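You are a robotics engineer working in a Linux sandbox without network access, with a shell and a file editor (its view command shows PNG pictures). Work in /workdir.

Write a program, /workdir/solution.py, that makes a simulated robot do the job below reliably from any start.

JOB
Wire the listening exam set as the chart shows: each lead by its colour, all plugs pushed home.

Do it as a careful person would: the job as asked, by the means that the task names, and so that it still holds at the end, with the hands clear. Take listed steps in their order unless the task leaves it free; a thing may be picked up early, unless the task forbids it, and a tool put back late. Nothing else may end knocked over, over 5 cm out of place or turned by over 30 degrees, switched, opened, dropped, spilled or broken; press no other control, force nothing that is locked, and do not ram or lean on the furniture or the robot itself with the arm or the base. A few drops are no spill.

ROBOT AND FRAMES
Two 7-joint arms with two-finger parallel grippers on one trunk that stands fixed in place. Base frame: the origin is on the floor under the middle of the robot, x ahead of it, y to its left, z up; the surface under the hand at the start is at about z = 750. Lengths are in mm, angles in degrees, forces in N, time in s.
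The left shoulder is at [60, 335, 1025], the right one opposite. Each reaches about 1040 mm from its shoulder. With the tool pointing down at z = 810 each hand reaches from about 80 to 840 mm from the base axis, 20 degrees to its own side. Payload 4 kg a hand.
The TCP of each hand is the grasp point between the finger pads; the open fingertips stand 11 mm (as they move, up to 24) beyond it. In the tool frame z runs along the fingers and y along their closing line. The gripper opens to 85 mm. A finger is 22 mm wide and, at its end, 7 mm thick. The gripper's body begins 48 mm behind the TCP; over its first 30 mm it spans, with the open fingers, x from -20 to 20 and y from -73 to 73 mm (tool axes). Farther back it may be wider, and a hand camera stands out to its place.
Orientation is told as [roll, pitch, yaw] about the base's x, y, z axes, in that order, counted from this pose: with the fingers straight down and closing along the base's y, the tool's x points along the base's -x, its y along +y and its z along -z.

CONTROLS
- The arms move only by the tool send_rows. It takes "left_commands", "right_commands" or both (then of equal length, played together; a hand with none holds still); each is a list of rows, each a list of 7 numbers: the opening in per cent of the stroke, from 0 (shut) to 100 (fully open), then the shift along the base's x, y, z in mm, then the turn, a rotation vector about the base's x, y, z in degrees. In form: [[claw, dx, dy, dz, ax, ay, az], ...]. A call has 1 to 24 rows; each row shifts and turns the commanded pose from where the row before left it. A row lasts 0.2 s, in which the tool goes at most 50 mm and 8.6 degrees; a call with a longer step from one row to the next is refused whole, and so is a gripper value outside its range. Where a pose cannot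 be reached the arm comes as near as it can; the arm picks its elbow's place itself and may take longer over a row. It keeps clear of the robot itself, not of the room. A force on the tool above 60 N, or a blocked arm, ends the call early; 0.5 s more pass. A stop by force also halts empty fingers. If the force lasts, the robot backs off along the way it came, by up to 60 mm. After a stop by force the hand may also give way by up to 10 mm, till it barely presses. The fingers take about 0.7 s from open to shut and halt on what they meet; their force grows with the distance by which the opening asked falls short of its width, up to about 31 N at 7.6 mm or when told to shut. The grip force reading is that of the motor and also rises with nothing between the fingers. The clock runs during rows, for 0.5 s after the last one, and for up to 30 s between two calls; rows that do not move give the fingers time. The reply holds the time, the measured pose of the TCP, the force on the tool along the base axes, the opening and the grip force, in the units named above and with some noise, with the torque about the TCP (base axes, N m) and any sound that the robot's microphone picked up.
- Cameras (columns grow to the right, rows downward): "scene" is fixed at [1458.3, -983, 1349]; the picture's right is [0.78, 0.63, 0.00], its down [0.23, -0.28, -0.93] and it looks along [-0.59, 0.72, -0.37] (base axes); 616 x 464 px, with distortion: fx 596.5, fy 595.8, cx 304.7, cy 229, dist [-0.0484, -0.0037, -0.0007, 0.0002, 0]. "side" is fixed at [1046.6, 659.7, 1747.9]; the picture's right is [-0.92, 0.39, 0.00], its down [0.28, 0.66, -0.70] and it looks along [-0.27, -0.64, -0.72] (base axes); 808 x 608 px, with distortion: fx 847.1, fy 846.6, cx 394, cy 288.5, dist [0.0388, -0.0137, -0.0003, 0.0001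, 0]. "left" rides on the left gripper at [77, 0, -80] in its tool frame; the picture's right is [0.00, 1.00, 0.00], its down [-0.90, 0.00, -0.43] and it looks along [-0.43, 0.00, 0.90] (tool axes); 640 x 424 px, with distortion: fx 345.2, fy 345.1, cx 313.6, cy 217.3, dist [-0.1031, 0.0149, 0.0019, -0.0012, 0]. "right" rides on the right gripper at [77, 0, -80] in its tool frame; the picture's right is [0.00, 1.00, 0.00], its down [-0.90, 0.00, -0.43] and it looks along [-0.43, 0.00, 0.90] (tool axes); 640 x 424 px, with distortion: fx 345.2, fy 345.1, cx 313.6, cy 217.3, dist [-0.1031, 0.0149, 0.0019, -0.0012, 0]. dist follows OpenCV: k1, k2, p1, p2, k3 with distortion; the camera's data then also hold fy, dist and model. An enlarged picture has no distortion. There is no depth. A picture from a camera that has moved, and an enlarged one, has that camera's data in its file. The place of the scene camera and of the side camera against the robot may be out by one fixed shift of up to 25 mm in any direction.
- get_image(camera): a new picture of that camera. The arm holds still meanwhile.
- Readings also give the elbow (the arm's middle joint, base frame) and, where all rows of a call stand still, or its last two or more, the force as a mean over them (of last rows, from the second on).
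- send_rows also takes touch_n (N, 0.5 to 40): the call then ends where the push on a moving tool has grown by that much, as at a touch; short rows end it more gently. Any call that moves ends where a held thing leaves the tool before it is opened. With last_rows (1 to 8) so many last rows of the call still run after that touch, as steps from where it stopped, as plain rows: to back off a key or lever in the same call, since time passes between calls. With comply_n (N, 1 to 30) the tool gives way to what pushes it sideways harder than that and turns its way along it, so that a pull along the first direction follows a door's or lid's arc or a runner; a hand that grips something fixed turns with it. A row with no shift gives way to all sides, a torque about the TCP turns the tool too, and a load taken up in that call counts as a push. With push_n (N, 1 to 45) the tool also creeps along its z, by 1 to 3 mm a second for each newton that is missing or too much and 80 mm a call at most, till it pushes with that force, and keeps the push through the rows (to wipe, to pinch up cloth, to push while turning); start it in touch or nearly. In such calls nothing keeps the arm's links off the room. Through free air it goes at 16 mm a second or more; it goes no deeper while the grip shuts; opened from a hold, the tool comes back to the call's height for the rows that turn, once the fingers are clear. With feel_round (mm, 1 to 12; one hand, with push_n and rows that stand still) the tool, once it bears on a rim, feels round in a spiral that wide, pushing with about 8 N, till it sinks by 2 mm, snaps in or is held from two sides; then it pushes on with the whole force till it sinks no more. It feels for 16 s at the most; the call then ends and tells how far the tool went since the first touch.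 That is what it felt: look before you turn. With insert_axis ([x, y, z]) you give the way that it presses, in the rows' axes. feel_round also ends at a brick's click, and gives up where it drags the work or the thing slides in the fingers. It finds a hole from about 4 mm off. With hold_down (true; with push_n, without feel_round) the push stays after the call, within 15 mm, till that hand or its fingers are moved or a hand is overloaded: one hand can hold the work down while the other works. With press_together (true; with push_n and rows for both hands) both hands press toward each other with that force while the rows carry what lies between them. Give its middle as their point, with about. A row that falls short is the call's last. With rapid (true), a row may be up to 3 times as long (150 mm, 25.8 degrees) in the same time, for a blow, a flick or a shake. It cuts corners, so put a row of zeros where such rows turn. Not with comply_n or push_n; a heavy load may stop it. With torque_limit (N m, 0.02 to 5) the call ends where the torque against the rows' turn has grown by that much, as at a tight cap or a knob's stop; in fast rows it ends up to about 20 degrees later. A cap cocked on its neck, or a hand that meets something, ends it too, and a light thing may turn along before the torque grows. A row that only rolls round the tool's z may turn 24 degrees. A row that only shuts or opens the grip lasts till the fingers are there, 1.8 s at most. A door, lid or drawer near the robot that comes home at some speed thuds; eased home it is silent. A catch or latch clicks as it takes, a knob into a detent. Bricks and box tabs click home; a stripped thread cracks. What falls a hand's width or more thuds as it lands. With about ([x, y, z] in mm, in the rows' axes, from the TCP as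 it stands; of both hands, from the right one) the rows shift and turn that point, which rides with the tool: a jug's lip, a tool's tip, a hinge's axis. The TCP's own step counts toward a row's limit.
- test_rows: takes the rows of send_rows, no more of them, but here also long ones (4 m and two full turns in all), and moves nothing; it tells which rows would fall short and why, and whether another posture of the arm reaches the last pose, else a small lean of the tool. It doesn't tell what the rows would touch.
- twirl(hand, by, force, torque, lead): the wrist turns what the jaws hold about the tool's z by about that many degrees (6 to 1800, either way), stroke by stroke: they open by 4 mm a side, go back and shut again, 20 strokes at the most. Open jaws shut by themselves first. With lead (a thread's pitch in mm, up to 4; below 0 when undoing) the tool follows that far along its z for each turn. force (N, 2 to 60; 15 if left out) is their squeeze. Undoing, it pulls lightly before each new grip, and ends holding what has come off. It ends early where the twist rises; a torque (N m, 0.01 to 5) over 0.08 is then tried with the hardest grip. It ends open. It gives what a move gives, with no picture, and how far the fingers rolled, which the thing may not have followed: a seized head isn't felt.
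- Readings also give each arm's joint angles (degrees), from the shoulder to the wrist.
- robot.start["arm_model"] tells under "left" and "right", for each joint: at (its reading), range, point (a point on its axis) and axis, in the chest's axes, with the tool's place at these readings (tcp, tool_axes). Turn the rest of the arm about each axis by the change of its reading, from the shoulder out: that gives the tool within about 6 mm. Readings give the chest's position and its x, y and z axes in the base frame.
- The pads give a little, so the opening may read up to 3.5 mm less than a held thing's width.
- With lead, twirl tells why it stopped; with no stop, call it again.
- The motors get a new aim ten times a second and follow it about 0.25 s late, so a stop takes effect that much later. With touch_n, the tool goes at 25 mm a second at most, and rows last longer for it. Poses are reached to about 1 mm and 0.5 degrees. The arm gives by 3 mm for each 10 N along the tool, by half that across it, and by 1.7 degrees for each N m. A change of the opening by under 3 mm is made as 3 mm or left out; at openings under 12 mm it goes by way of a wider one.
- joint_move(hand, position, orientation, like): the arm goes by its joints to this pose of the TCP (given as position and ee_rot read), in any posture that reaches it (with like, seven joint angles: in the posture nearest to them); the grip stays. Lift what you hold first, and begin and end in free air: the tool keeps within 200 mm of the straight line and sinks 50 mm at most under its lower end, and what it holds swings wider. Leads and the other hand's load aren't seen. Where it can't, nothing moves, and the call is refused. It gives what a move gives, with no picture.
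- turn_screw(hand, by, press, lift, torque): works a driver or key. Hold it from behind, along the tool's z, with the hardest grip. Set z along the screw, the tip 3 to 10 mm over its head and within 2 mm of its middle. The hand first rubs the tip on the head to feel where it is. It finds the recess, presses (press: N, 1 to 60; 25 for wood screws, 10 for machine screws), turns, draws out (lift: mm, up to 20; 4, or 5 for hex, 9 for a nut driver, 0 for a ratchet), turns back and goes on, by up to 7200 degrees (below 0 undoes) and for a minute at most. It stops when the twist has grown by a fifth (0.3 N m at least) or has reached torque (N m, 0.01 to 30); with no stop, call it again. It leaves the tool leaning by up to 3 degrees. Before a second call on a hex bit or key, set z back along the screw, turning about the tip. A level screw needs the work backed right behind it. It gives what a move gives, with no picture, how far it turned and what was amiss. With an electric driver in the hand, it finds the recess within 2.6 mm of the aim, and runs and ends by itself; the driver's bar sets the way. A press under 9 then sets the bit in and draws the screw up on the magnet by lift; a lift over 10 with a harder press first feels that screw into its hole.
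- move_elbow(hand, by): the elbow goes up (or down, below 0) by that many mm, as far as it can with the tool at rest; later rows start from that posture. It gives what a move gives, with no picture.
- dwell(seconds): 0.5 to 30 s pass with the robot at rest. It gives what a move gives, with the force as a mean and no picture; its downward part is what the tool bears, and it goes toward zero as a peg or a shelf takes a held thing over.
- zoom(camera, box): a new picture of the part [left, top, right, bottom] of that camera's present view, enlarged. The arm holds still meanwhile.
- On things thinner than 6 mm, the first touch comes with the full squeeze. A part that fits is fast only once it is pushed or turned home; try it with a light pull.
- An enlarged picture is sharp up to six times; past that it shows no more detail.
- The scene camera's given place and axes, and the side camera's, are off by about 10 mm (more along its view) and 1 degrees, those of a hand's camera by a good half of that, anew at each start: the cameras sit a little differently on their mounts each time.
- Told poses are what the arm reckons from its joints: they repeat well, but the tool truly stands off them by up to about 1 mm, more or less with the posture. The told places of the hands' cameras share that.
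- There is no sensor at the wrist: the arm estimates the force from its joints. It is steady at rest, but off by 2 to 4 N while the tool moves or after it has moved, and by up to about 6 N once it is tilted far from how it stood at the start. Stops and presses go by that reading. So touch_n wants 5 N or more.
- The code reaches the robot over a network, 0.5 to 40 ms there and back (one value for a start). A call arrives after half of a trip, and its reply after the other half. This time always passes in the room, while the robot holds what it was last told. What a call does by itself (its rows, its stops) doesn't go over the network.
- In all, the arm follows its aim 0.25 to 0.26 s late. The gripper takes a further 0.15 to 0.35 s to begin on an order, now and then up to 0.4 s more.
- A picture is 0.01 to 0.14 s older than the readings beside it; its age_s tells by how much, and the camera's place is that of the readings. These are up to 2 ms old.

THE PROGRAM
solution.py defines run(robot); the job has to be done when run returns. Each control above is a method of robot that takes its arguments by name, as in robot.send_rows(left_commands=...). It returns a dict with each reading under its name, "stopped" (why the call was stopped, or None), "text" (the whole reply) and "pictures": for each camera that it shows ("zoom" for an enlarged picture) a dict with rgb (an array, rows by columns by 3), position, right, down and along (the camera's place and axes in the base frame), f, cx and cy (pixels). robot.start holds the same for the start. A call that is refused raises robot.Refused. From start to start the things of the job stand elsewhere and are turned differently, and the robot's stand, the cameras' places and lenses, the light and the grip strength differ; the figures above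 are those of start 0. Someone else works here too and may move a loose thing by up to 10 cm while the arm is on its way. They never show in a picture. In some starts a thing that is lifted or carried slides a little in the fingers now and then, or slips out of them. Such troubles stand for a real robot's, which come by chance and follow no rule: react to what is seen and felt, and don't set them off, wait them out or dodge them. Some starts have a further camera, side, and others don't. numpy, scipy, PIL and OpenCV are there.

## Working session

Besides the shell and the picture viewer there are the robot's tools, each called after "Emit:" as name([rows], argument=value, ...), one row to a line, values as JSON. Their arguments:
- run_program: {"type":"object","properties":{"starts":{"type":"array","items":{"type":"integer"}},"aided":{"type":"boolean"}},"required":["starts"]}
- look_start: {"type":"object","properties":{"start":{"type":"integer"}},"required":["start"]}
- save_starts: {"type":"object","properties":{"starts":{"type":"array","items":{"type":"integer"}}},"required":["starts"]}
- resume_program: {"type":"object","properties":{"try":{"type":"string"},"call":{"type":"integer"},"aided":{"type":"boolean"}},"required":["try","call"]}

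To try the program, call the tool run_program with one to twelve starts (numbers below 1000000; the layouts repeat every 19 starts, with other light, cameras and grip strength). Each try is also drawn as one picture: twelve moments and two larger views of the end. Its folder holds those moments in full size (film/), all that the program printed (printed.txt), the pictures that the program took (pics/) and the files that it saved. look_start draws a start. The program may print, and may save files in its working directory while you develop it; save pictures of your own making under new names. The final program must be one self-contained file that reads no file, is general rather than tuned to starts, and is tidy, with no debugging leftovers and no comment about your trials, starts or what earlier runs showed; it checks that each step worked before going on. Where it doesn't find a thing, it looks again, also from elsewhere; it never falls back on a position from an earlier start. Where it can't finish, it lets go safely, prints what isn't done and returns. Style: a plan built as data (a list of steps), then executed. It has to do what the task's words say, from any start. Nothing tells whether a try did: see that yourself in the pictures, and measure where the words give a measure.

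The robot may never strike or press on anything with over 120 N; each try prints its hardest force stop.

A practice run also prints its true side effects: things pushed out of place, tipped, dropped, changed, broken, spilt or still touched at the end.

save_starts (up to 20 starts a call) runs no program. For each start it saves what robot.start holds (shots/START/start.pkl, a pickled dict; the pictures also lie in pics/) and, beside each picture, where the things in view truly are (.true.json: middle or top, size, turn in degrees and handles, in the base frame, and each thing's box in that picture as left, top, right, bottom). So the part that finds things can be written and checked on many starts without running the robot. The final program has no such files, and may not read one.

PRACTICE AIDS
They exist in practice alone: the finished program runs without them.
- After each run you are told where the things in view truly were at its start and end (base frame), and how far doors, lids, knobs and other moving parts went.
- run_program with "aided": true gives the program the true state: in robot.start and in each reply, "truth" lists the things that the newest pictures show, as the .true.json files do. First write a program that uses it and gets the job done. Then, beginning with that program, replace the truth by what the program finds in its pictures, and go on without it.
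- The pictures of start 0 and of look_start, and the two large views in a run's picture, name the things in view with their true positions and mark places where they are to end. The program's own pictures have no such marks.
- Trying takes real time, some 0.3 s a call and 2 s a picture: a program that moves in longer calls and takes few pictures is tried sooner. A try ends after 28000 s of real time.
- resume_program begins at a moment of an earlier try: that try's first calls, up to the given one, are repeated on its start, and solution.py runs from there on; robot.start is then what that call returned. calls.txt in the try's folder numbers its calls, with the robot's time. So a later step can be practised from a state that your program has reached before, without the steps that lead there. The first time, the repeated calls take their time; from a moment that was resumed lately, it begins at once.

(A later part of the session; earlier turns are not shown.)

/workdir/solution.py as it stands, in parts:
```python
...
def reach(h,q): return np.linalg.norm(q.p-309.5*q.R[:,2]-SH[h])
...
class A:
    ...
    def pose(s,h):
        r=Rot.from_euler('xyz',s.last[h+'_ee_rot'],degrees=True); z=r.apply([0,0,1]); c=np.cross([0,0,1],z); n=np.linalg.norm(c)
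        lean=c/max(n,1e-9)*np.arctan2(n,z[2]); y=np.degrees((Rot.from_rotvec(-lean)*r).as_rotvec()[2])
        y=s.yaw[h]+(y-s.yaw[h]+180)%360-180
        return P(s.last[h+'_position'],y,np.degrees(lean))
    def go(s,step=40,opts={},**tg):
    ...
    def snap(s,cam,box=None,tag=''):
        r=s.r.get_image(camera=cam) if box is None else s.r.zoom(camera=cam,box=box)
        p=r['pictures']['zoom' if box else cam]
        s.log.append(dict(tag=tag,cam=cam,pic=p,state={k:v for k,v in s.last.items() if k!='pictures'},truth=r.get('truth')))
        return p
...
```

View /workdir/view/a.jpg

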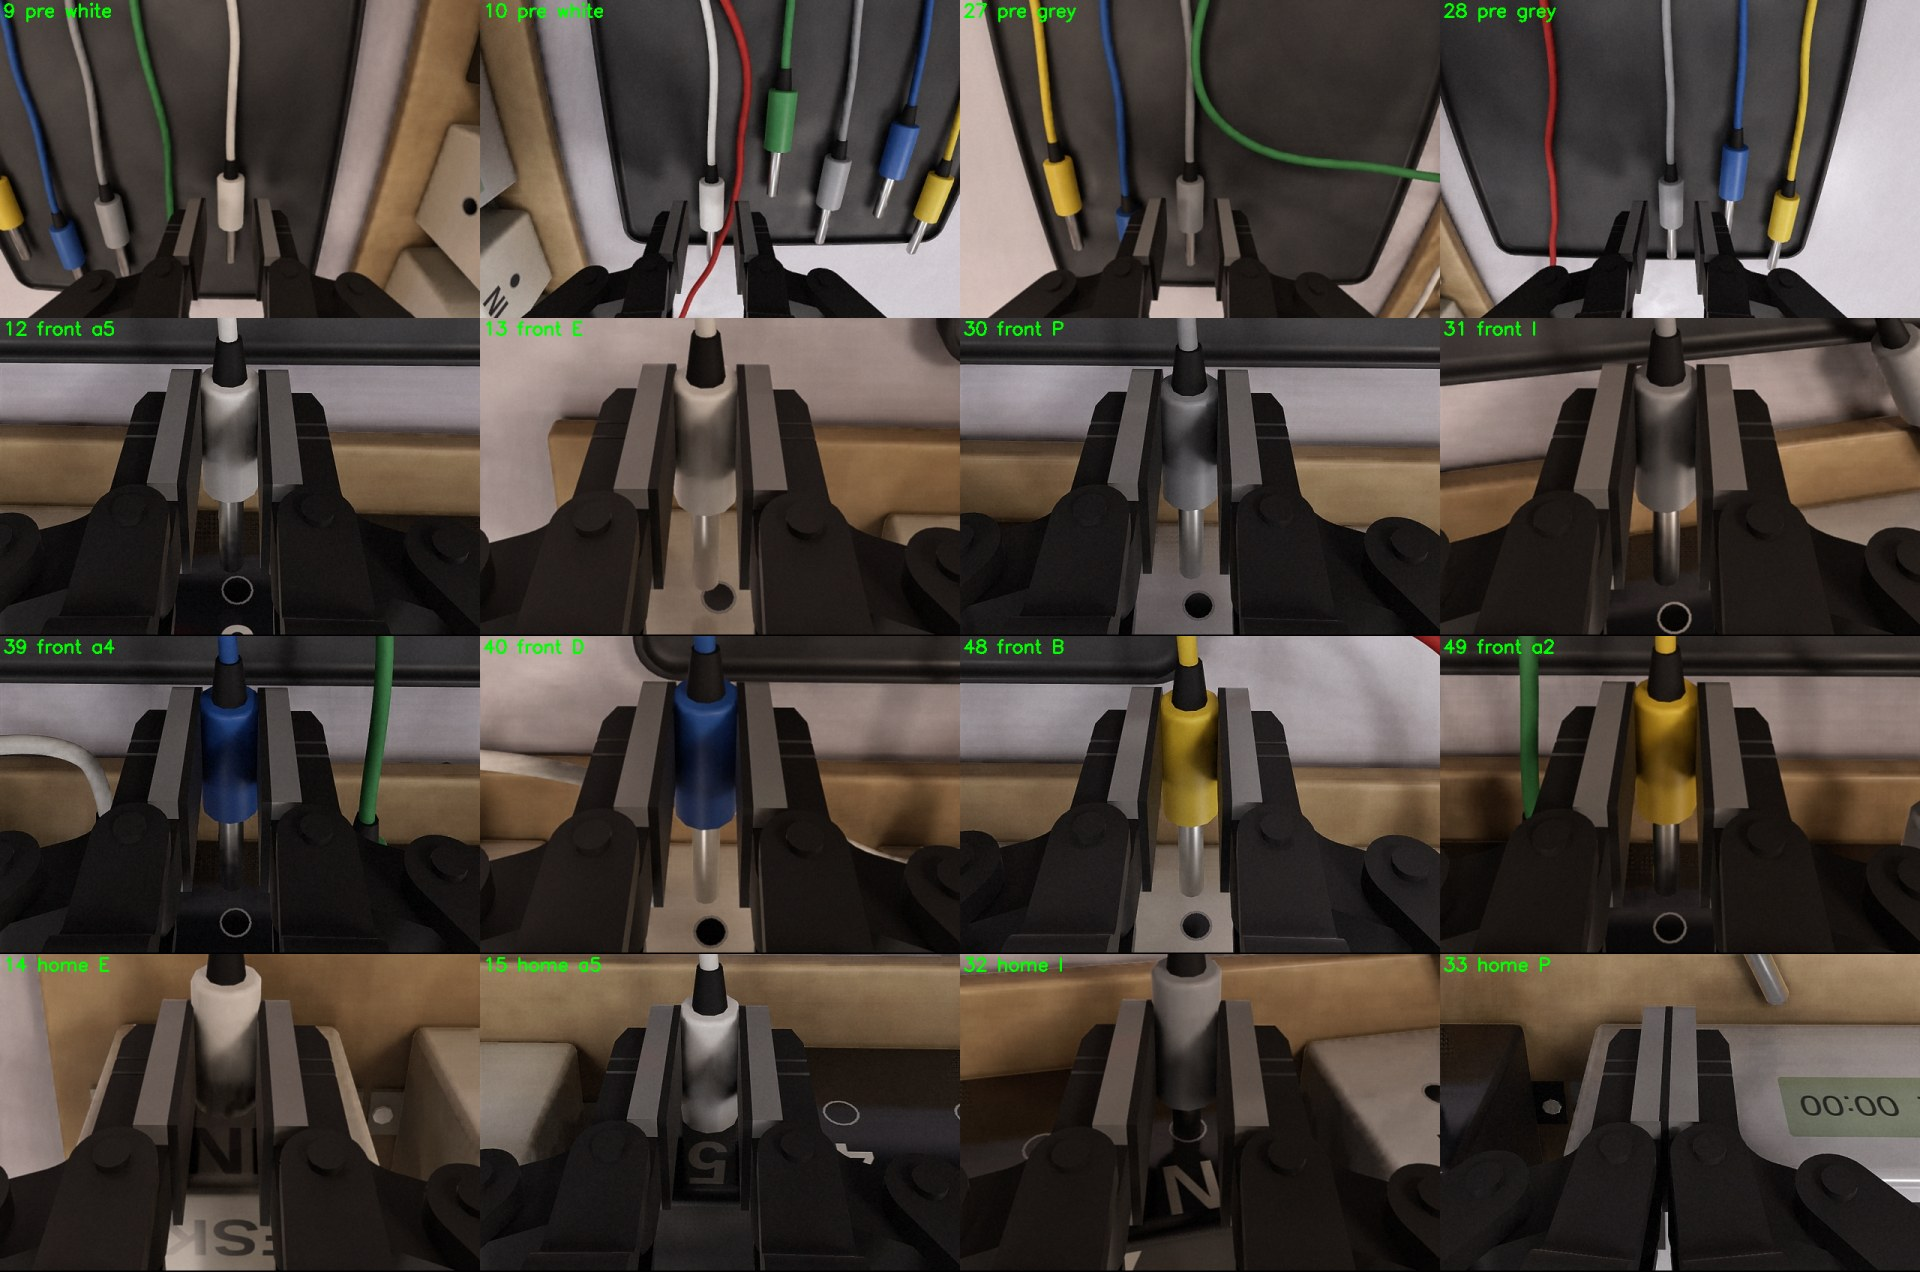

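```bash
mkdir -p /workdir/src && cd /workdir/src && cat > a_base.py <<'EOF'
"""Wires the listening exam set as its chart shows.

The hand cameras are calibrated on the row of sockets. Each lead is then carried by its two
plugs, each plug is set into its socket by eye, and is pushed home from behind while the other
hand holds the board down. Lengths are in mm, angles in degrees, forces in N.
"""
from dataclasses import dataclass, field, replace

import cv2
import numpy as np
from scipy.optimize import least_squares, minimize
from scipy.spatial.transform import Rotation

# The chart: the colour of each lead and the two sockets that it joins.
CHART = {
    "grey": ("PLAYER OUT", "AMPLIFIER IN"),
    "red": ("AMPLIFIER 1", "DESK A"),
    "yellow": ("AMPLIFIER 2", "DESK B"),
    "green": ("AMPLIFIER 3", "DESK C"),
    "blue": ("AMPLIFIER 4", "DESK D"),
    "white": ("AMPLIFIER 5", "DESK E"),
}

# The make of the set. Places along its board count from the board's middle.
SOCKETS = {
    "DESK A": -330, "DESK B": -250, "PLAYER OUT": -125, "AMPLIFIER IN": -60,
    "AMPLIFIER 1": -28, "AMPLIFIER 2": 4, "AMPLIFIER 3": 36, "AMPLIFIER 4": 68,
    "AMPLIFIER 5": 100, "DESK C": 170, "DESK D": 250, "DESK E": 330,
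}
BOX_TOPS = [(-330, -330), (-250, -250), (-175, -120), (-62, 102), (170, 170), (250, 250), (330, 330)]
TABLE = 750.0
SOCKET_HEIGHT = TABLE + 41
BOX_HEIGHT = TABLE + 66
LYING_HEIGHT = TABLE + 11
PIN, BARREL, BOOT, CABLE = 30.0, 30.0, 10.0, 360.0
PIN_RADIUS, BARREL_RADIUS = 3.2, 7.0

# The robot.
HANDS = ("left", "right")
OTHER = {"left": "right", "right": "left"}
SIDE = {"left": 1, "right": -1}
SHOULDER = {"left": np.array([60.0, 335, 1025]), "right": np.array([60.0, -335, 1025])}
WRIST_TO_TCP, WRIST_REACH, FINGERTIP = 309.5, 724.0, 24.0
ELBOW_UP = [10, 40, 0, 65, 0, 75, -10]
UP = np.array([0.0, 0, 1])


class Trouble(Exception):
    """A step did not work out."""


def heading(yaw):
    return np.array([np.cos(np.radians(yaw)), np.sin(np.radians(yaw)), 0.0])


def bearing(vector):
    return np.degrees(np.arctan2(vector[1], vector[0]))


def wrap(angle):
    return (angle + 180) % 360 - 180


def unit(vectors):
    return vectors / np.linalg.norm(vectors, axis=-1, keepdims=True)


def length(vector):
    return float(np.linalg.norm(vector))


# ---------------------------------------------------------------------------------- the arms

@dataclass
class Pose:
    """A pose of the TCP: turned by yaw about the upright, then leant by a rotation vector."""
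    at: np.ndarray
    yaw: float
    lean: np.ndarray = field(default_factory=lambda: np.zeros(3))

    @property
    def turn(self):
        return Rotation.from_rotvec(self.lean, degrees=True) * Rotation.from_euler("z", self.yaw, degrees=True)

    @property
    def axes(self):
        return self.turn.as_matrix() * [-1, 1, -1]

    def shifted(self, shift):
        return replace(self, at=self.at + shift)

    def backed(self, distance):
        return self.shifted(-distance * self.axes[:, 2])

    def toward(self, other, share):
        return Pose(self.at + (other.at - self.at) * share, self.yaw + (other.yaw - self.yaw) * share,
                    self.lean + (other.lean - self.lean) * share)

    def stretch(self, hand):
        return length(self.backed(WRIST_TO_TCP).at - SHOULDER[hand])


def pose_over(hand, point, yaw, depth=0.0, pitch=0.0):
    """The pose with the point that deep beyond the TCP, rolled about the heading just enough to be in reach."""
    tilt = Rotation.from_rotvec(pitch * heading(yaw + 90), degrees=True)
    poses = []
    for roll in sorted(np.arange(-35, 35.5, 0.5), key=abs):
        lean = (Rotation.from_rotvec(roll * heading(yaw), degrees=True) * tilt).as_rotvec(degrees=True)
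        poses.append(Pose(np.array(point, float), yaw, lean).backed(depth))
        if poses[-1].stretch(hand) <= WRIST_REACH:
            return poses[-1]
    raise Trouble(f"the {hand} hand cannot reach {np.round(point)}")


class Arms:
    """Moves both arms and keeps their latest readings."""

    def __init__(self, robot):
        self.robot = robot
        self.readings = robot.start
        self.claw = {hand: 100 for hand in HANDS}
        self.yaw = {hand: 180.0 for hand in HANDS}
        self.camera_error = {hand: np.zeros(6) for hand in HANDS}
        self.snaps = 0

    def note(self, reply):
        self.readings = reply
        self.snaps += "snap" in reply["text"]

    def pose(self, hand):
        turn = Rotation.from_euler("xyz", self.readings[f"{hand}_ee_rot"], degrees=True)
        lean = Rotation.align_vectors([turn.apply(UP)], [UP])[0]
        yaw = (lean.inv() * turn).as_rotvec(degrees=True)[2]
        return Pose(np.array(self.readings[f"{hand}_position"], float),
                    self.yaw[hand] + wrap(yaw - self.yaw[hand]), lean.as_rotvec(degrees=True))

    def force(self, hand):
        return np.array(self.readings[f"{hand}_force"], float)

    def width(self, hand):
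        return self.readings[f"{hand}_gripper_width"]

    def send(self, rows, **options):
        commands = {f"{hand}_commands": [[float(x) for x in (self.claw[hand], *row)] for row in rows[hand]]
                    for hand in rows}
        self.note(self.robot.send_rows(**commands, **options))

    def nudge(self, hand, shift, rows=1, **options):
        self.send({hand: [[*(np.asarray(shift) / rows), 0, 0, 0]] * rows}, **options)

    def grip(self, **claws):
        self.claw.update(claws)
        self.send({hand: [[0] * 6] for hand in claws})

    def travel(self, goals, step):
        starts = {hand: self.pose(hand) for hand in goals}
        count = int(np.ceil(max(
            max(length(goals[hand].at - start.at) / step, 0.5,
                (abs(goals[hand].yaw - start.yaw) + length(goals[hand].lean - start.lean)) / 8)
            for hand, start in starts.items())))
        ways = {hand: [starts[hand].toward(goals[hand], i / count) for i in range(count + 1)] for hand in goals}
        for first in range(0, count, 24):
            legs = {hand: way[first:first + 25] for hand, way in ways.items()}
            self.send({hand: [[*(b.at - a.at), *(b.turn * a.turn.inv()).as_rotvec(degrees=True)]
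                              for a, b in zip(leg, leg[1:])] for hand, leg in legs.items()})
            self.yaw.update({hand: (leg[0].yaw + leg[-1].yaw) / 2 for hand, leg in legs.items()})
            self.yaw.update({hand: self.pose(hand).yaw for hand in goals})
            if self.readings["stopped"]:
                raise Trouble(f"a move was stopped: {self.readings['stopped']}")

    def miss(self, hand, goal):
        pose = self.pose(hand)
        return max(length(pose.at - goal.at), np.degrees((pose.turn * goal.turn.inv()).magnitude()))

    def move(self, step=40, within=3.0, **goals):
        """Moves straight to the goals and checks that the hands got there."""
        for _ in range(3):
            self.travel(goals, step)
            if all(self.miss(hand, goal) <= within for hand, goal in goals.items()):
                return
        if any(self.miss(hand, goal) > within + 3 for hand, goal in goals.items()):
            raise Trouble("a hand fell short of its goal")

    def unwind(self, hand, goal):
        """Goes by the joints to a pose in free air, ending with the elbow up and the wrist in mid range."""
        orientation = goal.turn.as_euler("xyz", degrees=True)
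        self.note(self.robot.joint_move(hand=hand, position=goal.at.tolist(),
                                        orientation=orientation.tolist(), like=ELBOW_UP))
        self.yaw[hand] = goal.yaw

    def look(self, hand, box=None):
        reply = self.robot.zoom(camera=hand, box=box) if box else self.robot.get_image(camera=hand)
        return View(hand, reply["pictures"]["zoom" if box else hand], self.camera_error)

EOF
cat > b_board.py <<'EOF'

# ----------------------------------------------------------------------- pictures and the board

class View:
    """A hand camera's picture; its place is corrected by the latest calibration."""

    def __init__(self, hand, picture, camera_error):
        self.hand, self.picture, self.camera_error = hand, picture, camera_error
        self.rgb = np.asarray(picture["rgb"], np.float32)

    def frame(self, error=None):
        """The camera's place and, as rows, its right, down and along."""
        error = self.camera_error[self.hand] if error is None else error
        axes = np.array([self.picture[key] for key in ("right", "down", "along")], float)
        turn = cv2.Rodrigues(np.radians(error[3:]))[0]
        return np.array(self.picture["position"], float) + error[:3] @ axes, turn.T @ axes

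    @property
    def eye(self):
        return self.frame()[0]

    def local(self, points):
        eye, axes = self.frame()
        return (points - eye) @ axes.T

    def pixel_size(self, point):
        return abs(self.local(point)[2]) / self.picture["f"]

    def project(self, points):
        local, picture = self.local(points), self.picture
        depth = np.maximum(local[..., 2], 1e-3)
        x, y = np.clip(local[..., 0] / depth, -1.5, 1.5), np.clip(local[..., 1] / depth, -1.5, 1.5)
        k1, k2, p1, p2 = picture.get("dist", (0, 0, 0, 0))[:4]
        r2 = x * x + y * y
        gain = 1 + k1 * r2 + k2 * r2 * r2
        return np.stack([
            (x * gain + 2 * p1 * x * y + p2 * (r2 + 2 * x * x)) * picture["f"] + picture["cx"],
            (y * gain + 2 * p2 * x * y + p1 * (r2 + 2 * y * y)) * picture.get("fy", picture["f"]) + picture["cy"],
        ], -1).astype(np.float32)

    def shows(self, points, margin=2):
        pixels = self.project(points)
        return ((pixels > margin) & (pixels < np.array(self.rgb.shape[1::-1]) - 1 - margin)).all(-1)

    def sample(self, points):
        """The colours at a two-dimensional grid of points."""
        return cv2.remap(self.rgb, self.project(points), None, cv2.INTER_LINEAR, borderMode=cv2.BORDER_REPLICATE)

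    def at_height(self, point, height):
        """Where the line of sight to a point meets that height."""
        ray = point - self.eye
        return self.eye + ray * (height - self.eye[2]) / ray[2]


@dataclass
class Board:
    """The board with the boxes: the middle of its row of sockets, and the way that they face."""
    middle: np.ndarray
    yaw: float

    @property
    def out(self):
        return heading(self.yaw)

    @property
    def side(self):
        return heading(self.yaw + 90)

    def point(self, along, out=0.0, up=0.0):
        return self.middle + along * self.side + out * self.out + up * UP

    def socket(self, name):
        return self.point(SOCKETS[name])


def socket_likeness(view, centre, yaw, half_width, half_height, ring, scale):
    """How much each point of an upright patch looks like a socket: a dark hole or, on black, a light ring."""
    rim = int(7 * scale)
    across, down = np.meshgrid(np.arange(-int(half_width * scale) - rim, int(half_width * scale) + rim + 1),
                               np.arange(-int(half_height * scale) - rim, int(half_height * scale) + rim + 1))
    points = centre + (across[..., None] * heading(yaw + 90) - down[..., None] * UP) / scale
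    radius = np.hypot(*np.mgrid[-rim:rim + 1, -rim:rim + 1]) / scale
    shape = np.clip(0.5 + (0.4 - abs(radius - 4.35) if ring else radius - 4.1) * scale, 0, 1)
    blur = max(0.7 * view.pixel_size(centre), 0.25) * scale
    slant = max(abs(unit(view.eye - centre) @ heading(yaw)), 0.3)
    pattern = cv2.GaussianBlur(shape.astype(np.float32), (0, 0), blur, sigmaY=blur / slant)
    likeness = cv2.matchTemplate(view.sample(points).mean(2), pattern, cv2.TM_CCOEFF_NORMED)
    points = points[rim:-rim, rim:-rim]
    return likeness * view.shows(points, 6), points


def sight_socket(view, board, name, play):
    """The point on the boxes' fronts where the picture shows this socket, or None."""
    centre, ring = board.socket(name), name.startswith("AMPLIFIER")
    if not view.shows(centre, 8) or unit(view.eye - centre) @ board.out < 0.3:
        return None
    likeness, points = socket_likeness(view, centre, board.yaw, play, play, ring, 6)
    row, column = np.unravel_index(likeness.argmax(), likeness.shape)
    inside = 0 < row < likeness.shape[0] - 1 and 0 < column < likeness.shape[1] - 1
    return points[row, column] if inside and likeness.max() > (0.6 if ring else 0.8) else None


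def search_board(views):
    """Finds the row of sockets anywhere in the pictures, or returns None."""
    marks = []
    for view in views:
        for distance in np.arange(60.0, 400, 25):
            centre = np.array([view.eye[0] - distance, view.eye[1], SOCKET_HEIGHT])
            for ring in (False, True):
                likeness, points = socket_likeness(view, centre, 0, 380, 22, ring, 2)
                peaks = (likeness == cv2.dilate(likeness, np.ones((15, 15)))) & (likeness > (0.55 if ring else 0.75))
                marks += [(*view.at_height(point, SOCKET_HEIGHT)[:2], ring, score)
                          for point, score in zip(points[peaks], likeness[peaks])]
    if not marks:
        return None
    marks = np.array(marks)
    places = np.array(list(SOCKETS.values()))
    alike = marks[:, 2] == np.array([[name.startswith("AMPLIFIER")] for name in SOCKETS])
    best, board = 3.5, None
    for yaw in np.arange(-25, 25.1, 0.5):
        middles = marks[:, :2] - places[:, None, None] * heading(yaw + 90)[:2]
        tried = middles[alike & (marks[:, 2] == 0)]
        gaps = np.linalg.norm(middles - tried[:, None, None], axis=-1)
        scores = (np.exp(-(gaps / 12) ** 2) * alike * marks[:, 3]).max(2).sum(1)
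        if len(scores) and scores.max() > best:
            best, board = scores.max(), Board(np.append(tried[scores.argmax()], SOCKET_HEIGHT), yaw)
    return board


def sightings(views, board, names, play):
    """The sockets that the pictures show: (view, name, line of sight in the camera's axes)."""
    found = [(view, name, sight_socket(view, board, name, play)) for view in views for name in names]
    return [(view, name, unit(view.local(point))) for view, name, point in found if point is not None]


def sighting_errors(seen, board, camera_error):
    errors = []
    for view, name, ray in seen:
        eye, axes = view.frame(camera_error[view.hand])
        errors.append(np.cross(axes @ (board.socket(name) - eye), ray))
    return np.array(errors).reshape(-1, 3)


def calibrate(views, board, camera_error):
    """Fits the board's place and both cameras' mounting errors to the sockets in the pictures."""
    def split(x):
        return Board(x[:3], x[3]), {"left": x[4:10], "right": x[10:]}

    def residuals(x):
        priors = [(x[2] - SOCKET_HEIGHT) * 0.5, *(x[4:] * np.tile(np.repeat([0.06, 0.5], 3), 2))]
        return np.append(sighting_errors(seen, *split(x)), priors)

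    for play in (15, 8, 3):
        seen = sightings(views, board, SOCKETS, play)
        guess = [*board.middle, board.yaw, *camera_error["left"], *camera_error["right"]]
        board, errors = split(least_squares(residuals, guess, loss="cauchy", f_scale=play / 6).x)
        camera_error.update(errors)
    good = np.linalg.norm(sighting_errors(seen, board, camera_error), axis=1) < 1
    for hand in HANDS:
        if sum(ok and view.hand == hand for ok, (view, _, _) in zip(good, seen)) < 12:
            return None
    return board

EOF
cat > dev.py <<'EOF'

import pickle as _pickle, time as _time, traceback as _tb
class _Rec:
    def __init__(s, robot):
        s._r = robot; s.start = robot.start; s.Refused = robot.Refused; s.log = [('start', {}, s._pack(robot.start))]
    def _pack(s, r):
        r = dict(r)
        if r.get('pictures'):
            r['pictures'] = {k: {**p, 'rgb': cv2.imencode('.png', np.asarray(p['rgb']))[1]} for k, p in r['pictures'].items()}
        return r
    def __getattr__(s, name):
        def call(**k):
            try: r = getattr(s._r, name)(**k)
            except s.Refused as e:
                s.log.append((name, k, {'refused': str(e)})); raise
            s.log.append((name, k, s._pack(r))); return r
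        return call
_run = run
def run(robot):
    global _REC
    _REC = rec = _Rec(robot); np.set_printoptions(precision=1, suppress=True, linewidth=200)
    try: _run(rec)
    except Exception: print(_tb.format_exc()[-900:])
    finally: _pickle.dump(rec.log, open('log.pkl', 'wb'))
EOF
cat > x_survey.py <<'EOF'
def run(robot):
    arms = Arms(robot)
    for hand in HANDS: arms.yaw[hand] = 0
    arms.move(**{h: arms.pose(h).shifted((1110 - arms.pose(h).at[2]) * UP) for h in HANDS})
    for hand in ("right","left"):
        arms.unwind(hand, Pose(np.array([600., SIDE[hand] * 300, 1060]), 180))
        print(hand, arms.readings['clock'], arms.readings[hand+'_joint angles'], arms.readings['stopped'])
    arms.move(**{h: Pose(np.array([720., SIDE[h] * 200, 920]), 180) for h in HANDS})
    views = [arms.look(h) for h in HANDS]
    t=_time.time(); board = search_board(views); print(board,_time.time()-t)
    for along, out, up, turn in ((230,100,75,0),(130,70,60,-45),(230,70,100,-45),(250,60,60,45),(130,70,100,45),(110,60,110,0)):
        arms.move(**{h: pose_over(h, board.point(SIDE[h]*along, out, up), board.yaw+180+SIDE[h]*turn) for h in HANDS})
        views += [arms.look(h) for h in HANDS]
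    t=_time.time(); board = calibrate(views, board, arms.camera_error); print(board, arms.camera_error,_time.time()-t)
    arms.move(**{h: pose_over(h, board.point(SIDE[h]*150+20, 140, 90), board.yaw+180-SIDE[h]*90) for h in HANDS})
    views += [arms.look(h) for h in HANDS]
    arms.move(**{h: pose_over(h, board.point(SIDE[h]*200+20, 110, 130), board.yaw+180-SIDE[h]*90) for h in HANDS})
    views += [arms.look(h) for h in HANDS]
    arms.grip(left=0,right=0)
    for h in HANDS: arms.look(h,[230,230,400,424])
    print(arms.readings['clock'])
EOF
cat a_base.py b_board.py x_survey.py dev.py > ../solution.py; cd .. ; python -c "import solution"
```

```text
(no output)
```

Emit:
run_program(starts=[20,21,22,23,24,27,30,31], aided=true)

```text
start 20: the program ran to its end; ended at 38 s after 33 calls; force stops 0; side effects: none; picture: runs/008_start20/film.png
truly, at the start (base frame, mm): grey lead middle [746.0, -110.0, 757.0]; grey plug middle [744.0, -320.0, 761.0], turned -179.0 degrees; grey plug middle [749.0, 100.0, 761.0], turned -3.0 degrees; red lead middle [645.0, -84.0, 757.0]; red plug middle [642.0, -294.0, 761.0], turned -5.0 degrees; red plug middle [647.0, 126.0, 761.0], turned -109.0 degrees; yellow lead middle [814.0, -121.0, 757.0]; yellow plug middle [812.0, -331.0, 762.0], turned -96.0 degrees; yellow plug middle [817.0, 89.0, 761.0], turned -3.0 degrees; green lead middle [713.0, -75.0, 757.0]; green plug middle [710.0, -285.0, 761.0], turned -9.0 degrees; green plug middle [715.0, 135.0, 762.0], turned -105.0 degrees; blue lead middle [781.0, -91.0, 757.0]; blue plug middle [778.0, -301.0, 761.0], turned -179.0 degrees; blue plug middle [783.0, 119.0, 761.0], turned -3.0 degrees; white lead middle [678.0, -124.0, 757.0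]
truly, at the end (base frame, mm): grey lead middle [746.0, -110.0, 757.0]; grey plug middle [744.0, -320.0, 761.0], turned -179.0 degrees; grey plug middle [749.0, 100.0, 761.0], turned -3.0 degrees; red lead middle [645.0, -84.0, 757.0]; red plug middle [642.0, -294.0, 761.0], turned -5.0 degrees; red plug middle [647.0, 126.0, 761.0], turned -109.0 degrees; yellow lead middle [814.0, -121.0, 757.0]; yellow plug middle [812.0, -331.0, 762.0], turned -96.0 degrees; yellow plug middle [817.0, 89.0, 761.0], turned -3.0 degrees; green lead middle [713.0, -75.0, 757.0]; green plug middle [710.0, -285.0, 761.0], turned -9.0 degrees; green plug middle [715.0, 135.0, 762.0], turned -105.0 degrees; blue lead middle [781.0, -91.0, 757.0]; blue plug middle [778.0, -301.0, 761.0], turned -179.0 degrees; blue plug middle [783.0, 119.0, 761.0], turned -3.0 degrees; white lead middle [678.0, -124.0, 757.0]
right 9.6 [3.7, 32.5, 1.2, 59.3, -0.5, 88.1, -2.9] None
left 17.5 [3.1, 32.5, 0.5, 59.4, -0.6, 88.1, -2.6] None
Board(middle=array([ 574.5, -100. ,  791. ]), yaw=np.float64(-1.0)) 1.1464378833770752
Board(middle=array([577.1, -99.3, 790.9]), yaw=np.float64(-0.1998252126475858)) {'left': array([ 0.7,  2.4, -1.4,  0.1,  0.1, -0.9]), 'right': array([ 4.4, -3.3, -8.8,  0.6, -0.9,  0.7])} 1.6688592433929443
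38.2

start 21: the program ran to its end; ended at 42 s after 33 calls; force stops 0; side effects: none; picture: runs/008_start21/film.png
truly, at the start (base frame, mm): grey lead middle [744.0, -110.0, 757.0]; grey plug middle [744.0, -320.0, 761.0], turned -178.0 degrees; grey plug middle [744.0, 100.0, 761.0], turned -2.0 degrees; red lead middle [642.0, -85.0, 757.0]; red plug middle [642.0, -295.0, 761.0], turned -4.0 degrees; red plug middle [642.0, 125.0, 761.0], turned -108.0 degrees; yellow lead middle [812.0, -120.0, 757.0]; yellow plug middle [812.0, -330.0, 762.0], turned -95.0 degrees; yellow plug middle [812.0, 90.0, 761.0], turned -2.0 degrees; green lead middle [710.0, -75.0, 757.0]; green plug middle [710.0, -285.0, 761.0], turned -8.0 degrees; green plug middle [710.0, 135.0, 762.0], turned -104.0 degrees; blue lead middle [778.0, -90.0, 757.0]; blue plug middle [778.0, -300.0, 761.0], turned -178.0 degrees; blue plug middle [778.0, 120.0, 761.0], turned -2.0 degrees; white lead middle [676.0, -125.0, 757.0]
truly, at the end (base frame, mm): grey lead middle [744.0, -110.0, 757.0]; grey plug middle [744.0, -320.0, 761.0], turned -178.0 degrees; grey plug middle [744.0, 100.0, 761.0], turned -2.0 degrees; red lead middle [642.0, -85.0, 757.0]; red plug middle [642.0, -295.0, 761.0], turned -4.0 degrees; red plug middle [642.0, 125.0, 761.0], turned -108.0 degrees; yellow lead middle [812.0, -120.0, 757.0]; yellow plug middle [812.0, -330.0, 762.0], turned -95.0 degrees; yellow plug middle [812.0, 90.0, 761.0], turned -2.0 degrees; green lead middle [710.0, -75.0, 757.0]; green plug middle [710.0, -285.0, 761.0], turned -8.0 degrees; green plug middle [710.0, 135.0, 762.0], turned -104.0 degrees; blue lead middle [778.0, -90.0, 757.0]; blue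 plug middle [778.0, -300.0, 761.0], turned -178.0 degrees; blue plug middle [778.0, 120.0, 761.0], turned -2.0 degrees; white lead middle [676.0, -125.0, 757.0]
right 10.0 [2.7, 32.7, -0.4, 59.1, 0.0, 88.3, -2.9] None
left 18.2 [4.1, 32.6, 2.1, 59.2, -1.1, 88.3, -2.2] None
Board(middle=array([ 565.7, -103.3,  791. ]), yaw=np.float64(0.0)) 1.1070778369903564
Board(middle=array([ 568.9, -111.1,  791. ]), yaw=np.float64(0.4179545459942473)) {'left': array([ 2. ,  1.3,  1.4, -0.3, -0.3,  0. ]), 'right': array([ 4.4, -3.8, -5.1,  0.2,  0.5, -0.1])} 1.7329559326171875
41.8

start 22: the program ran to its end; ended at 41 s after 33 calls; force stops 0; side effects: none; picture: runs/008_start22/film.png
truly, at the start (base frame, mm): grey lead middle [797.0, -61.0, 757.0]; grey plug middle [798.0, -271.0, 761.0], turned -178.0 degrees; grey plug middle [797.0, 149.0, 761.0], turned -2.0 degrees; red lead middle [695.0, -37.0, 757.0]; red plug middle [696.0, -247.0, 761.0], turned -4.0 degrees; red plug middle [694.0, 173.0, 761.0], turned -108.0 degrees; yellow lead middle [865.0, -71.0, 757.0]; yellow plug middle [866.0, -281.0, 762.0], turned -95.0 degrees; yellow plug middle [865.0, 139.0, 761.0], turned -2.0 degrees; green lead middle [763.0, -27.0, 757.0]; green plug middle [764.0, -237.0, 761.0], turned -8.0 degrees; green plug middle [762.0, 183.0, 762.0], turned -104.0 degrees; blue lead middle [831.0, -41.0, 757.0]; blue plug middle [832.0, -251.0, 761.0], turned -178.0 degrees; blue plug middle [830.0, 169.0, 761.0], turned -2.0 degrees; white lead middle [729.0, -77.0, 757.0]
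truly, at the end (base frame, mm): grey lead middle [797.0, -61.0, 757.0]; grey plug middle [798.0, -271.0, 761.0], turned -178.0 degrees; grey plug middle [797.0, 149.0, 761.0], turned -2.0 degrees; red lead middle [695.0, -37.0, 757.0]; red plug middle [696.0, -247.0, 761.0], turned -4.0 degrees; red plug middle [694.0, 173.0, 761.0], turned -108.0 degrees; yellow lead middle [865.0, -71.0, 757.0]; yellow plug middle [866.0, -281.0, 762.0], turned -95.0 degrees; yellow plug middle [865.0, 139.0, 761.0], turned -2.0 degrees; green lead middle [763.0, -27.0, 757.0]; green plug middle [764.0, -237.0, 761.0], turned -8.0 degrees; green plug middle [762.0, 183.0, 762.0], turned -104.0 degrees; blue lead middle [831.0, -41.0, 757.0]; blue plug middle [832.0, -251.0, 761.0], turned -178.0 degrees; blue plug middle [830.0, 169.0, 761.0], turned -2.0 degrees; white lead middle [729.0, -77.0, 757.0]
right 9.0 [2.5, 32.7, -0.9, 59.1, 0.5, 88.3, -3.3] None
left 16.9 [4.0, 32.6, 2.1, 59.1, -1.2, 88.5, -2.2] None
Board(middle=array([629.6, -56.3, 791. ]), yaw=np.float64(0.0)) 1.2454776763916016
Board(middle=array([621.4, -50.7, 790.9]), yaw=np.float64(0.9010048598382808)) {'left': array([-4.9,  5.2,  4.4, -1.1, -0.3, -0.5]), 'right': array([ 2.9,  2.7, -2.2, -0.2, -0.1, -0.7])} 1.71877121925354
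41.0

start 23: the program ran to its end; ended at 41 s after 33 calls; force stops 0; side effects: none; picture: runs/008_start23/film.png
truly, at the start (base frame, mm): grey lead middle [794.0, -110.0, 757.0]; grey plug middle [794.0, -320.0, 761.0], turned -178.0 degrees; grey plug middle [794.0, 100.0, 761.0], turned -2.0 degrees; red lead middle [692.0, -85.0, 757.0]; red plug middle [692.0, -295.0, 761.0], turned -4.0 degrees; red plug middle [692.0, 125.0, 761.0], turned -108.0 degrees; yellow lead middle [862.0, -120.0, 757.0]; yellow plug middle [862.0, -330.0, 762.0], turned -95.0 degrees; yellow plug middle [862.0, 90.0, 761.0], turned -2.0 degrees; green lead middle [760.0, -75.0, 757.0]; green plug middle [760.0, -285.0, 761.0], turned -8.0 degrees; green plug middle [760.0, 135.0, 762.0], turned -104.0 degrees; blue lead middle [828.0, -90.0, 757.0]; blue plug middle [828.0, -300.0, 761.0], turned -178.0 degrees; blue plug middle [828.0, 120.0, 761.0], turned -2.0 degrees; white lead middle [726.0, -125.0, 757.0]
truly, at the end (base frame, mm): grey lead middle [794.0, -110.0, 757.0]; grey plug middle [794.0, -320.0, 761.0], turned -178.0 degrees; grey plug middle [794.0, 100.0, 761.0], turned -2.0 degrees; red lead middle [692.0, -85.0, 757.0]; red plug middle [692.0, -295.0, 761.0], turned -4.0 degrees; red plug middle [692.0, 125.0, 761.0], turned -108.0 degrees; yellow lead middle [862.0, -120.0, 757.0]; yellow plug middle [862.0, -330.0, 762.0], turned -95.0 degrees; yellow plug middle [862.0, 90.0, 761.0], turned -2.0 degrees; green lead middle [760.0, -75.0, 757.0]; green plug middle [760.0, -285.0, 761.0], turned -8.0 degrees; green plug middle [760.0, 135.0, 762.0], turned -104.0 degrees; blue lead middle [828.0, -90.0, 757.0]; blue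 plug middle [828.0, -300.0, 761.0], turned -178.0 degrees; blue plug middle [828.0, 120.0, 761.0], turned -2.0 degrees; white lead middle [726.0, -125.0, 757.0]
right 9.2 [2.5, 32.8, -0.9, 58.8, 0.4, 88.6, -3.1] None
left 17.3 [3.8, 32.7, 1.5, 58.9, -0.8, 88.6, -2.4] None
Board(middle=array([ 629. , -118.8,  791. ]), yaw=np.float64(-0.5)) 1.4235634803771973
Board(middle=array([ 624.7, -120. ,  791. ]), yaw=np.float64(-0.8642321425423943)) {'left': array([ 2.2,  1.2, -3.8,  0. , -0.6,  0.4]), 'right': array([ 3.7,  3.3, -0.6, -0.2, -0.4,  0.1])} 1.5019102096557617
41.3

start 24: the program ran to its end; ended at 39 s after 33 calls; force stops 0; side effects: none; picture: runs/008_start24/film.png
truly, at the start (base frame, mm): grey lead middle [794.0, -10.0, 757.0]; grey plug middle [794.0, -220.0, 761.0], turned -178.0 degrees; grey plug middle [794.0, 200.0, 761.0], turned -2.0 degrees; red lead middle [692.0, 15.0, 757.0]; red plug middle [692.0, -195.0, 761.0], turned -4.0 degrees; red plug middle [692.0, 225.0, 761.0], turned -108.0 degrees; yellow lead middle [862.0, -20.0, 757.0]; yellow plug middle [862.0, -230.0, 762.0], turned -95.0 degrees; yellow plug middle [862.0, 190.0, 761.0], turned -2.0 degrees; green lead middle [760.0, 25.0, 757.0]; green plug middle [760.0, -185.0, 761.0], turned -8.0 degrees; green plug middle [760.0, 235.0, 762.0], turned -104.0 degrees; blue lead middle [828.0, 10.0, 757.0]; blue plug middle [828.0, -200.0, 761.0], turned -178.0 degrees; blue plug middle [828.0, 220.0, 761.0], turned -2.0 degrees; white lead middle [726.0, -25.0, 757.0]
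truly, at the end (base frame, mm): grey lead middle [794.0, -10.0, 757.0]; grey plug middle [794.0, -220.0, 761.0], turned -178.0 degrees; grey plug middle [794.0, 200.0, 761.0], turned -2.0 degrees; red lead middle [692.0, 15.0, 757.0]; red plug middle [692.0, -195.0, 761.0], turned -4.0 degrees; red plug middle [692.0, 225.0, 761.0], turned -108.0 degrees; yellow lead middle [862.0, -20.0, 757.0]; yellow plug middle [862.0, -230.0, 762.0], turned -95.0 degrees; yellow plug middle [862.0, 190.0, 761.0], turned -2.0 degrees; green lead middle [760.0, 25.0, 757.0]; green plug middle [760.0, -185.0, 761.0], turned -8.0 degrees; green plug middle [760.0, 235.0, 762.0], turned -104.0 degrees; blue lead middle [828.0, 10.0, 757.0]; blue plug middle [828.0, -200.0, 761.0], turned -178.0 degrees; blue plug middle [828.0, 220.0, 761.0], turned -2.0 degrees; white lead middle [726.0, -25.0, 757.0]
right 8.9 [2.8, 32.5, -0.4, 59.3, 0.3, 88.1, -3.2] None
left 17.8 [3.4, 32.5, 0.6, 59.2, -0.3, 88.2, -2.9] None
Board(middle=array([625.7,  -2.4, 791. ]), yaw=np.float64(0.0)) 1.3554644584655762
Board(middle=array([627.4,  -0.3, 790.9]), yaw=np.float64(0.13360343939735136)) {'left': array([-2.5, -3.1, -7.8, -0.1, -0.2, -0.4]), 'right': array([-6.2, -2. , -5.6, -0.1, -0.3, -0.4])} 1.7447094917297363
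39.3

start 27: the program ran to its end; ended at 37 s after 33 calls; force stops 0; side effects: none; picture: runs/008_start27/film.png
truly, at the start (base frame, mm): grey lead middle [794.0, -10.0, 757.0]; grey plug middle [794.0, -220.0, 761.0], turned -178.0 degrees; grey plug middle [794.0, 200.0, 761.0], turned -2.0 degrees; red lead middle [692.0, 15.0, 757.0]; red plug middle [692.0, -195.0, 761.0], turned -4.0 degrees; red plug middle [692.0, 225.0, 761.0], turned -108.0 degrees; yellow lead middle [862.0, -20.0, 757.0]; yellow plug middle [862.0, -230.0, 762.0], turned -95.0 degrees; yellow plug middle [862.0, 190.0, 761.0], turned -2.0 degrees; green lead middle [760.0, 25.0, 757.0]; green plug middle [760.0, -185.0, 761.0], turned -8.0 degrees; green plug middle [760.0, 235.0, 762.0], turned -104.0 degrees; blue lead middle [828.0, 10.0, 757.0]; blue plug middle [828.0, -200.0, 761.0], turned -178.0 degrees; blue plug middle [828.0, 220.0, 761.0], turned -2.0 degrees; white lead middle [726.0, -25.0, 757.0]
truly, at the end (base frame, mm): grey lead middle [794.0, -10.0, 757.0]; grey plug middle [794.0, -220.0, 761.0], turned -178.0 degrees; grey plug middle [794.0, 200.0, 761.0], turned -2.0 degrees; red lead middle [692.0, 15.0, 757.0]; red plug middle [692.0, -195.0, 761.0], turned -4.0 degrees; red plug middle [692.0, 225.0, 761.0], turned -108.0 degrees; yellow lead middle [862.0, -20.0, 757.0]; yellow plug middle [862.0, -230.0, 762.0], turned -95.0 degrees; yellow plug middle [862.0, 190.0, 761.0], turned -2.0 degrees; green lead middle [760.0, 25.0, 757.0]; green plug middle [760.0, -185.0, 761.0], turned -8.0 degrees; green plug middle [760.0, 235.0, 762.0], turned -104.0 degrees; blue lead middle [828.0, 10.0, 757.0]; blue plug middle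 [828.0, -200.0, 761.0], turned -178.0 degrees; blue plug middle [828.0, 220.0, 761.0], turned -2.0 degrees; white lead middle [726.0, -25.0, 757.0]
right 9.1 [3.0, 32.8, -0.2, 58.8, 0.2, 88.6, -3.1] None
left 17.0 [3.0, 32.7, 0.3, 59.1, -0.4, 88.4, -2.8] None
Board(middle=array([622.4,  -6. , 791. ]), yaw=np.float64(0.5)) 1.1431894302368164
Board(middle=array([627.4,   0.3, 791. ]), yaw=np.float64(0.20448640881843622)) {'left': array([-4.2, -3.4,  5. ,  0. , -0.3, -0.1]), 'right': array([ 3.1,  1.8, -9.9,  0.1,  0.6, -0.2])} 1.6561956405639648
37.3

start 30: the program ran to its end; ended at 41 s after 33 calls; force stops 0; side effects: none; picture: runs/008_start30/film.png
truly, at the start (base frame, mm): grey lead middle [744.0, -60.0, 757.0]; grey plug middle [744.0, -270.0, 761.0], turned -178.0 degrees; grey plug middle [744.0, 150.0, 761.0], turned -2.0 degrees; red lead middle [642.0, -35.0, 757.0]; red plug middle [642.0, -245.0, 761.0], turned -4.0 degrees; red plug middle [642.0, 175.0, 761.0], turned -108.0 degrees; yellow lead middle [812.0, -70.0, 757.0]; yellow plug middle [812.0, -280.0, 762.0], turned -95.0 degrees; yellow plug middle [812.0, 140.0, 761.0], turned -2.0 degrees; green lead middle [710.0, -25.0, 757.0]; green plug middle [710.0, -235.0, 761.0], turned -8.0 degrees; green plug middle [710.0, 185.0, 762.0], turned -104.0 degrees; blue lead middle [778.0, -40.0, 757.0]; blue plug middle [778.0, -250.0, 761.0], turned -178.0 degrees; blue plug middle [778.0, 170.0, 761.0], turned -2.0 degrees; white lead middle [676.0, -75.0, 757.0]
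truly, at the end (base frame, mm): grey lead middle [744.0, -60.0, 757.0]; grey plug middle [744.0, -270.0, 761.0], turned -178.0 degrees; grey plug middle [744.0, 150.0, 761.0], turned -2.0 degrees; red lead middle [642.0, -35.0, 757.0]; red plug middle [642.0, -245.0, 761.0], turned -4.0 degrees; red plug middle [642.0, 175.0, 761.0], turned -108.0 degrees; yellow lead middle [812.0, -70.0, 757.0]; yellow plug middle [812.0, -280.0, 762.0], turned -95.0 degrees; yellow plug middle [812.0, 140.0, 761.0], turned -2.0 degrees; green lead middle [710.0, -25.0, 757.0]; green plug middle [710.0, -235.0, 761.0], turned -8.0 degrees; green plug middle [710.0, 185.0, 762.0], turned -104.0 degrees; blue lead middle [778.0, -40.0, 757.0]; blue plug middle [778.0, -250.0, 761.0], turned -178.0 degrees; blue plug middle [778.0, 170.0, 761.0], turned -2.0 degrees; white lead middle [676.0, -75.0, 757.0]
right 9.5 [3.1, 32.6, 0.4, 59.3, -0.5, 88.1, -2.6] None
left 17.6 [3.8, 32.5, 1.6, 59.3, -0.9, 88.1, -2.2] None
Board(middle=array([582.7, -45.5, 791. ]), yaw=np.float64(1.0)) 1.3729701042175293
Board(middle=array([578. , -50.3, 791. ]), yaw=np.float64(0.26466931565010055)) {'left': array([ 3.1, -2.5, -8. , -0. ,  0.7, -0.1]), 'right': array([-6.2,  6.7,  8.3, -0.1,  0.4, -0.7])} 1.5229434967041016
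41.4

start 31: the program ran to its end; ended at 38 s after 33 calls; force stops 0; side effects: none; picture: runs/008_start31/film.png
truly, at the start (base frame, mm): grey lead middle [744.0, -110.0, 757.0]; grey plug middle [744.0, -320.0, 761.0], turned -178.0 degrees; grey plug middle [744.0, 100.0, 761.0], turned -2.0 degrees; red lead middle [642.0, -85.0, 757.0]; red plug middle [642.0, -295.0, 761.0], turned -4.0 degrees; red plug middle [642.0, 125.0, 761.0], turned -108.0 degrees; yellow lead middle [812.0, -120.0, 757.0]; yellow plug middle [812.0, -330.0, 762.0], turned -95.0 degrees; yellow plug middle [812.0, 90.0, 761.0], turned -2.0 degrees; green lead middle [710.0, -75.0, 757.0]; green plug middle [710.0, -285.0, 761.0], turned -8.0 degrees; green plug middle [710.0, 135.0, 762.0], turned -104.0 degrees; blue lead middle [778.0, -90.0, 757.0]; blue plug middle [778.0, -300.0, 761.0], turned -178.0 degrees; blue plug middle [778.0, 120.0, 761.0], turned -2.0 degrees; white lead middle [676.0, -125.0, 757.0]
truly, at the end (base frame, mm): grey lead middle [744.0, -110.0, 757.0]; grey plug middle [744.0, -320.0, 761.0], turned -178.0 degrees; grey plug middle [744.0, 100.0, 761.0], turned -2.0 degrees; red lead middle [642.0, -85.0, 757.0]; red plug middle [642.0, -295.0, 761.0], turned -4.0 degrees; red plug middle [642.0, 125.0, 761.0], turned -108.0 degrees; yellow lead middle [812.0, -120.0, 757.0]; yellow plug middle [812.0, -330.0, 762.0], turned -95.0 degrees; yellow plug middle [812.0, 90.0, 761.0], turned -2.0 degrees; green lead middle [710.0, -75.0, 757.0]; green plug middle [710.0, -285.0, 761.0], turned -8.0 degrees; green plug middle [710.0, 135.0, 762.0], turned -104.0 degrees; blue lead middle [778.0, -90.0, 757.0]; blue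 plug middle [778.0, -300.0, 761.0], turned -178.0 degrees; blue plug middle [778.0, 120.0, 761.0], turned -2.0 degrees; white lead middle [676.0, -125.0, 757.0]
right 9.3 [3.2, 32.5, 0.5, 59.3, -0.3, 88.1, -3.0] None
left 17.3 [3.7, 32.3, 1.5, 59.7, -0.9, 87.8, -2.5] None
Board(middle=array([ 576.4, -100.7,  791. ]), yaw=np.float64(-0.5)) 1.1077070236206055
Board(middle=array([577.1, -99.4, 790.9]), yaw=np.float64(-0.20544324114543253)) {'left': array([ 3.2,  5.4,  2.7,  0.5, -0.2, -0.5]), 'right': array([-2.4, -0.5, -1.6,  0.2,  0.1,  0.1])} 1.534499168395996
38.0
```

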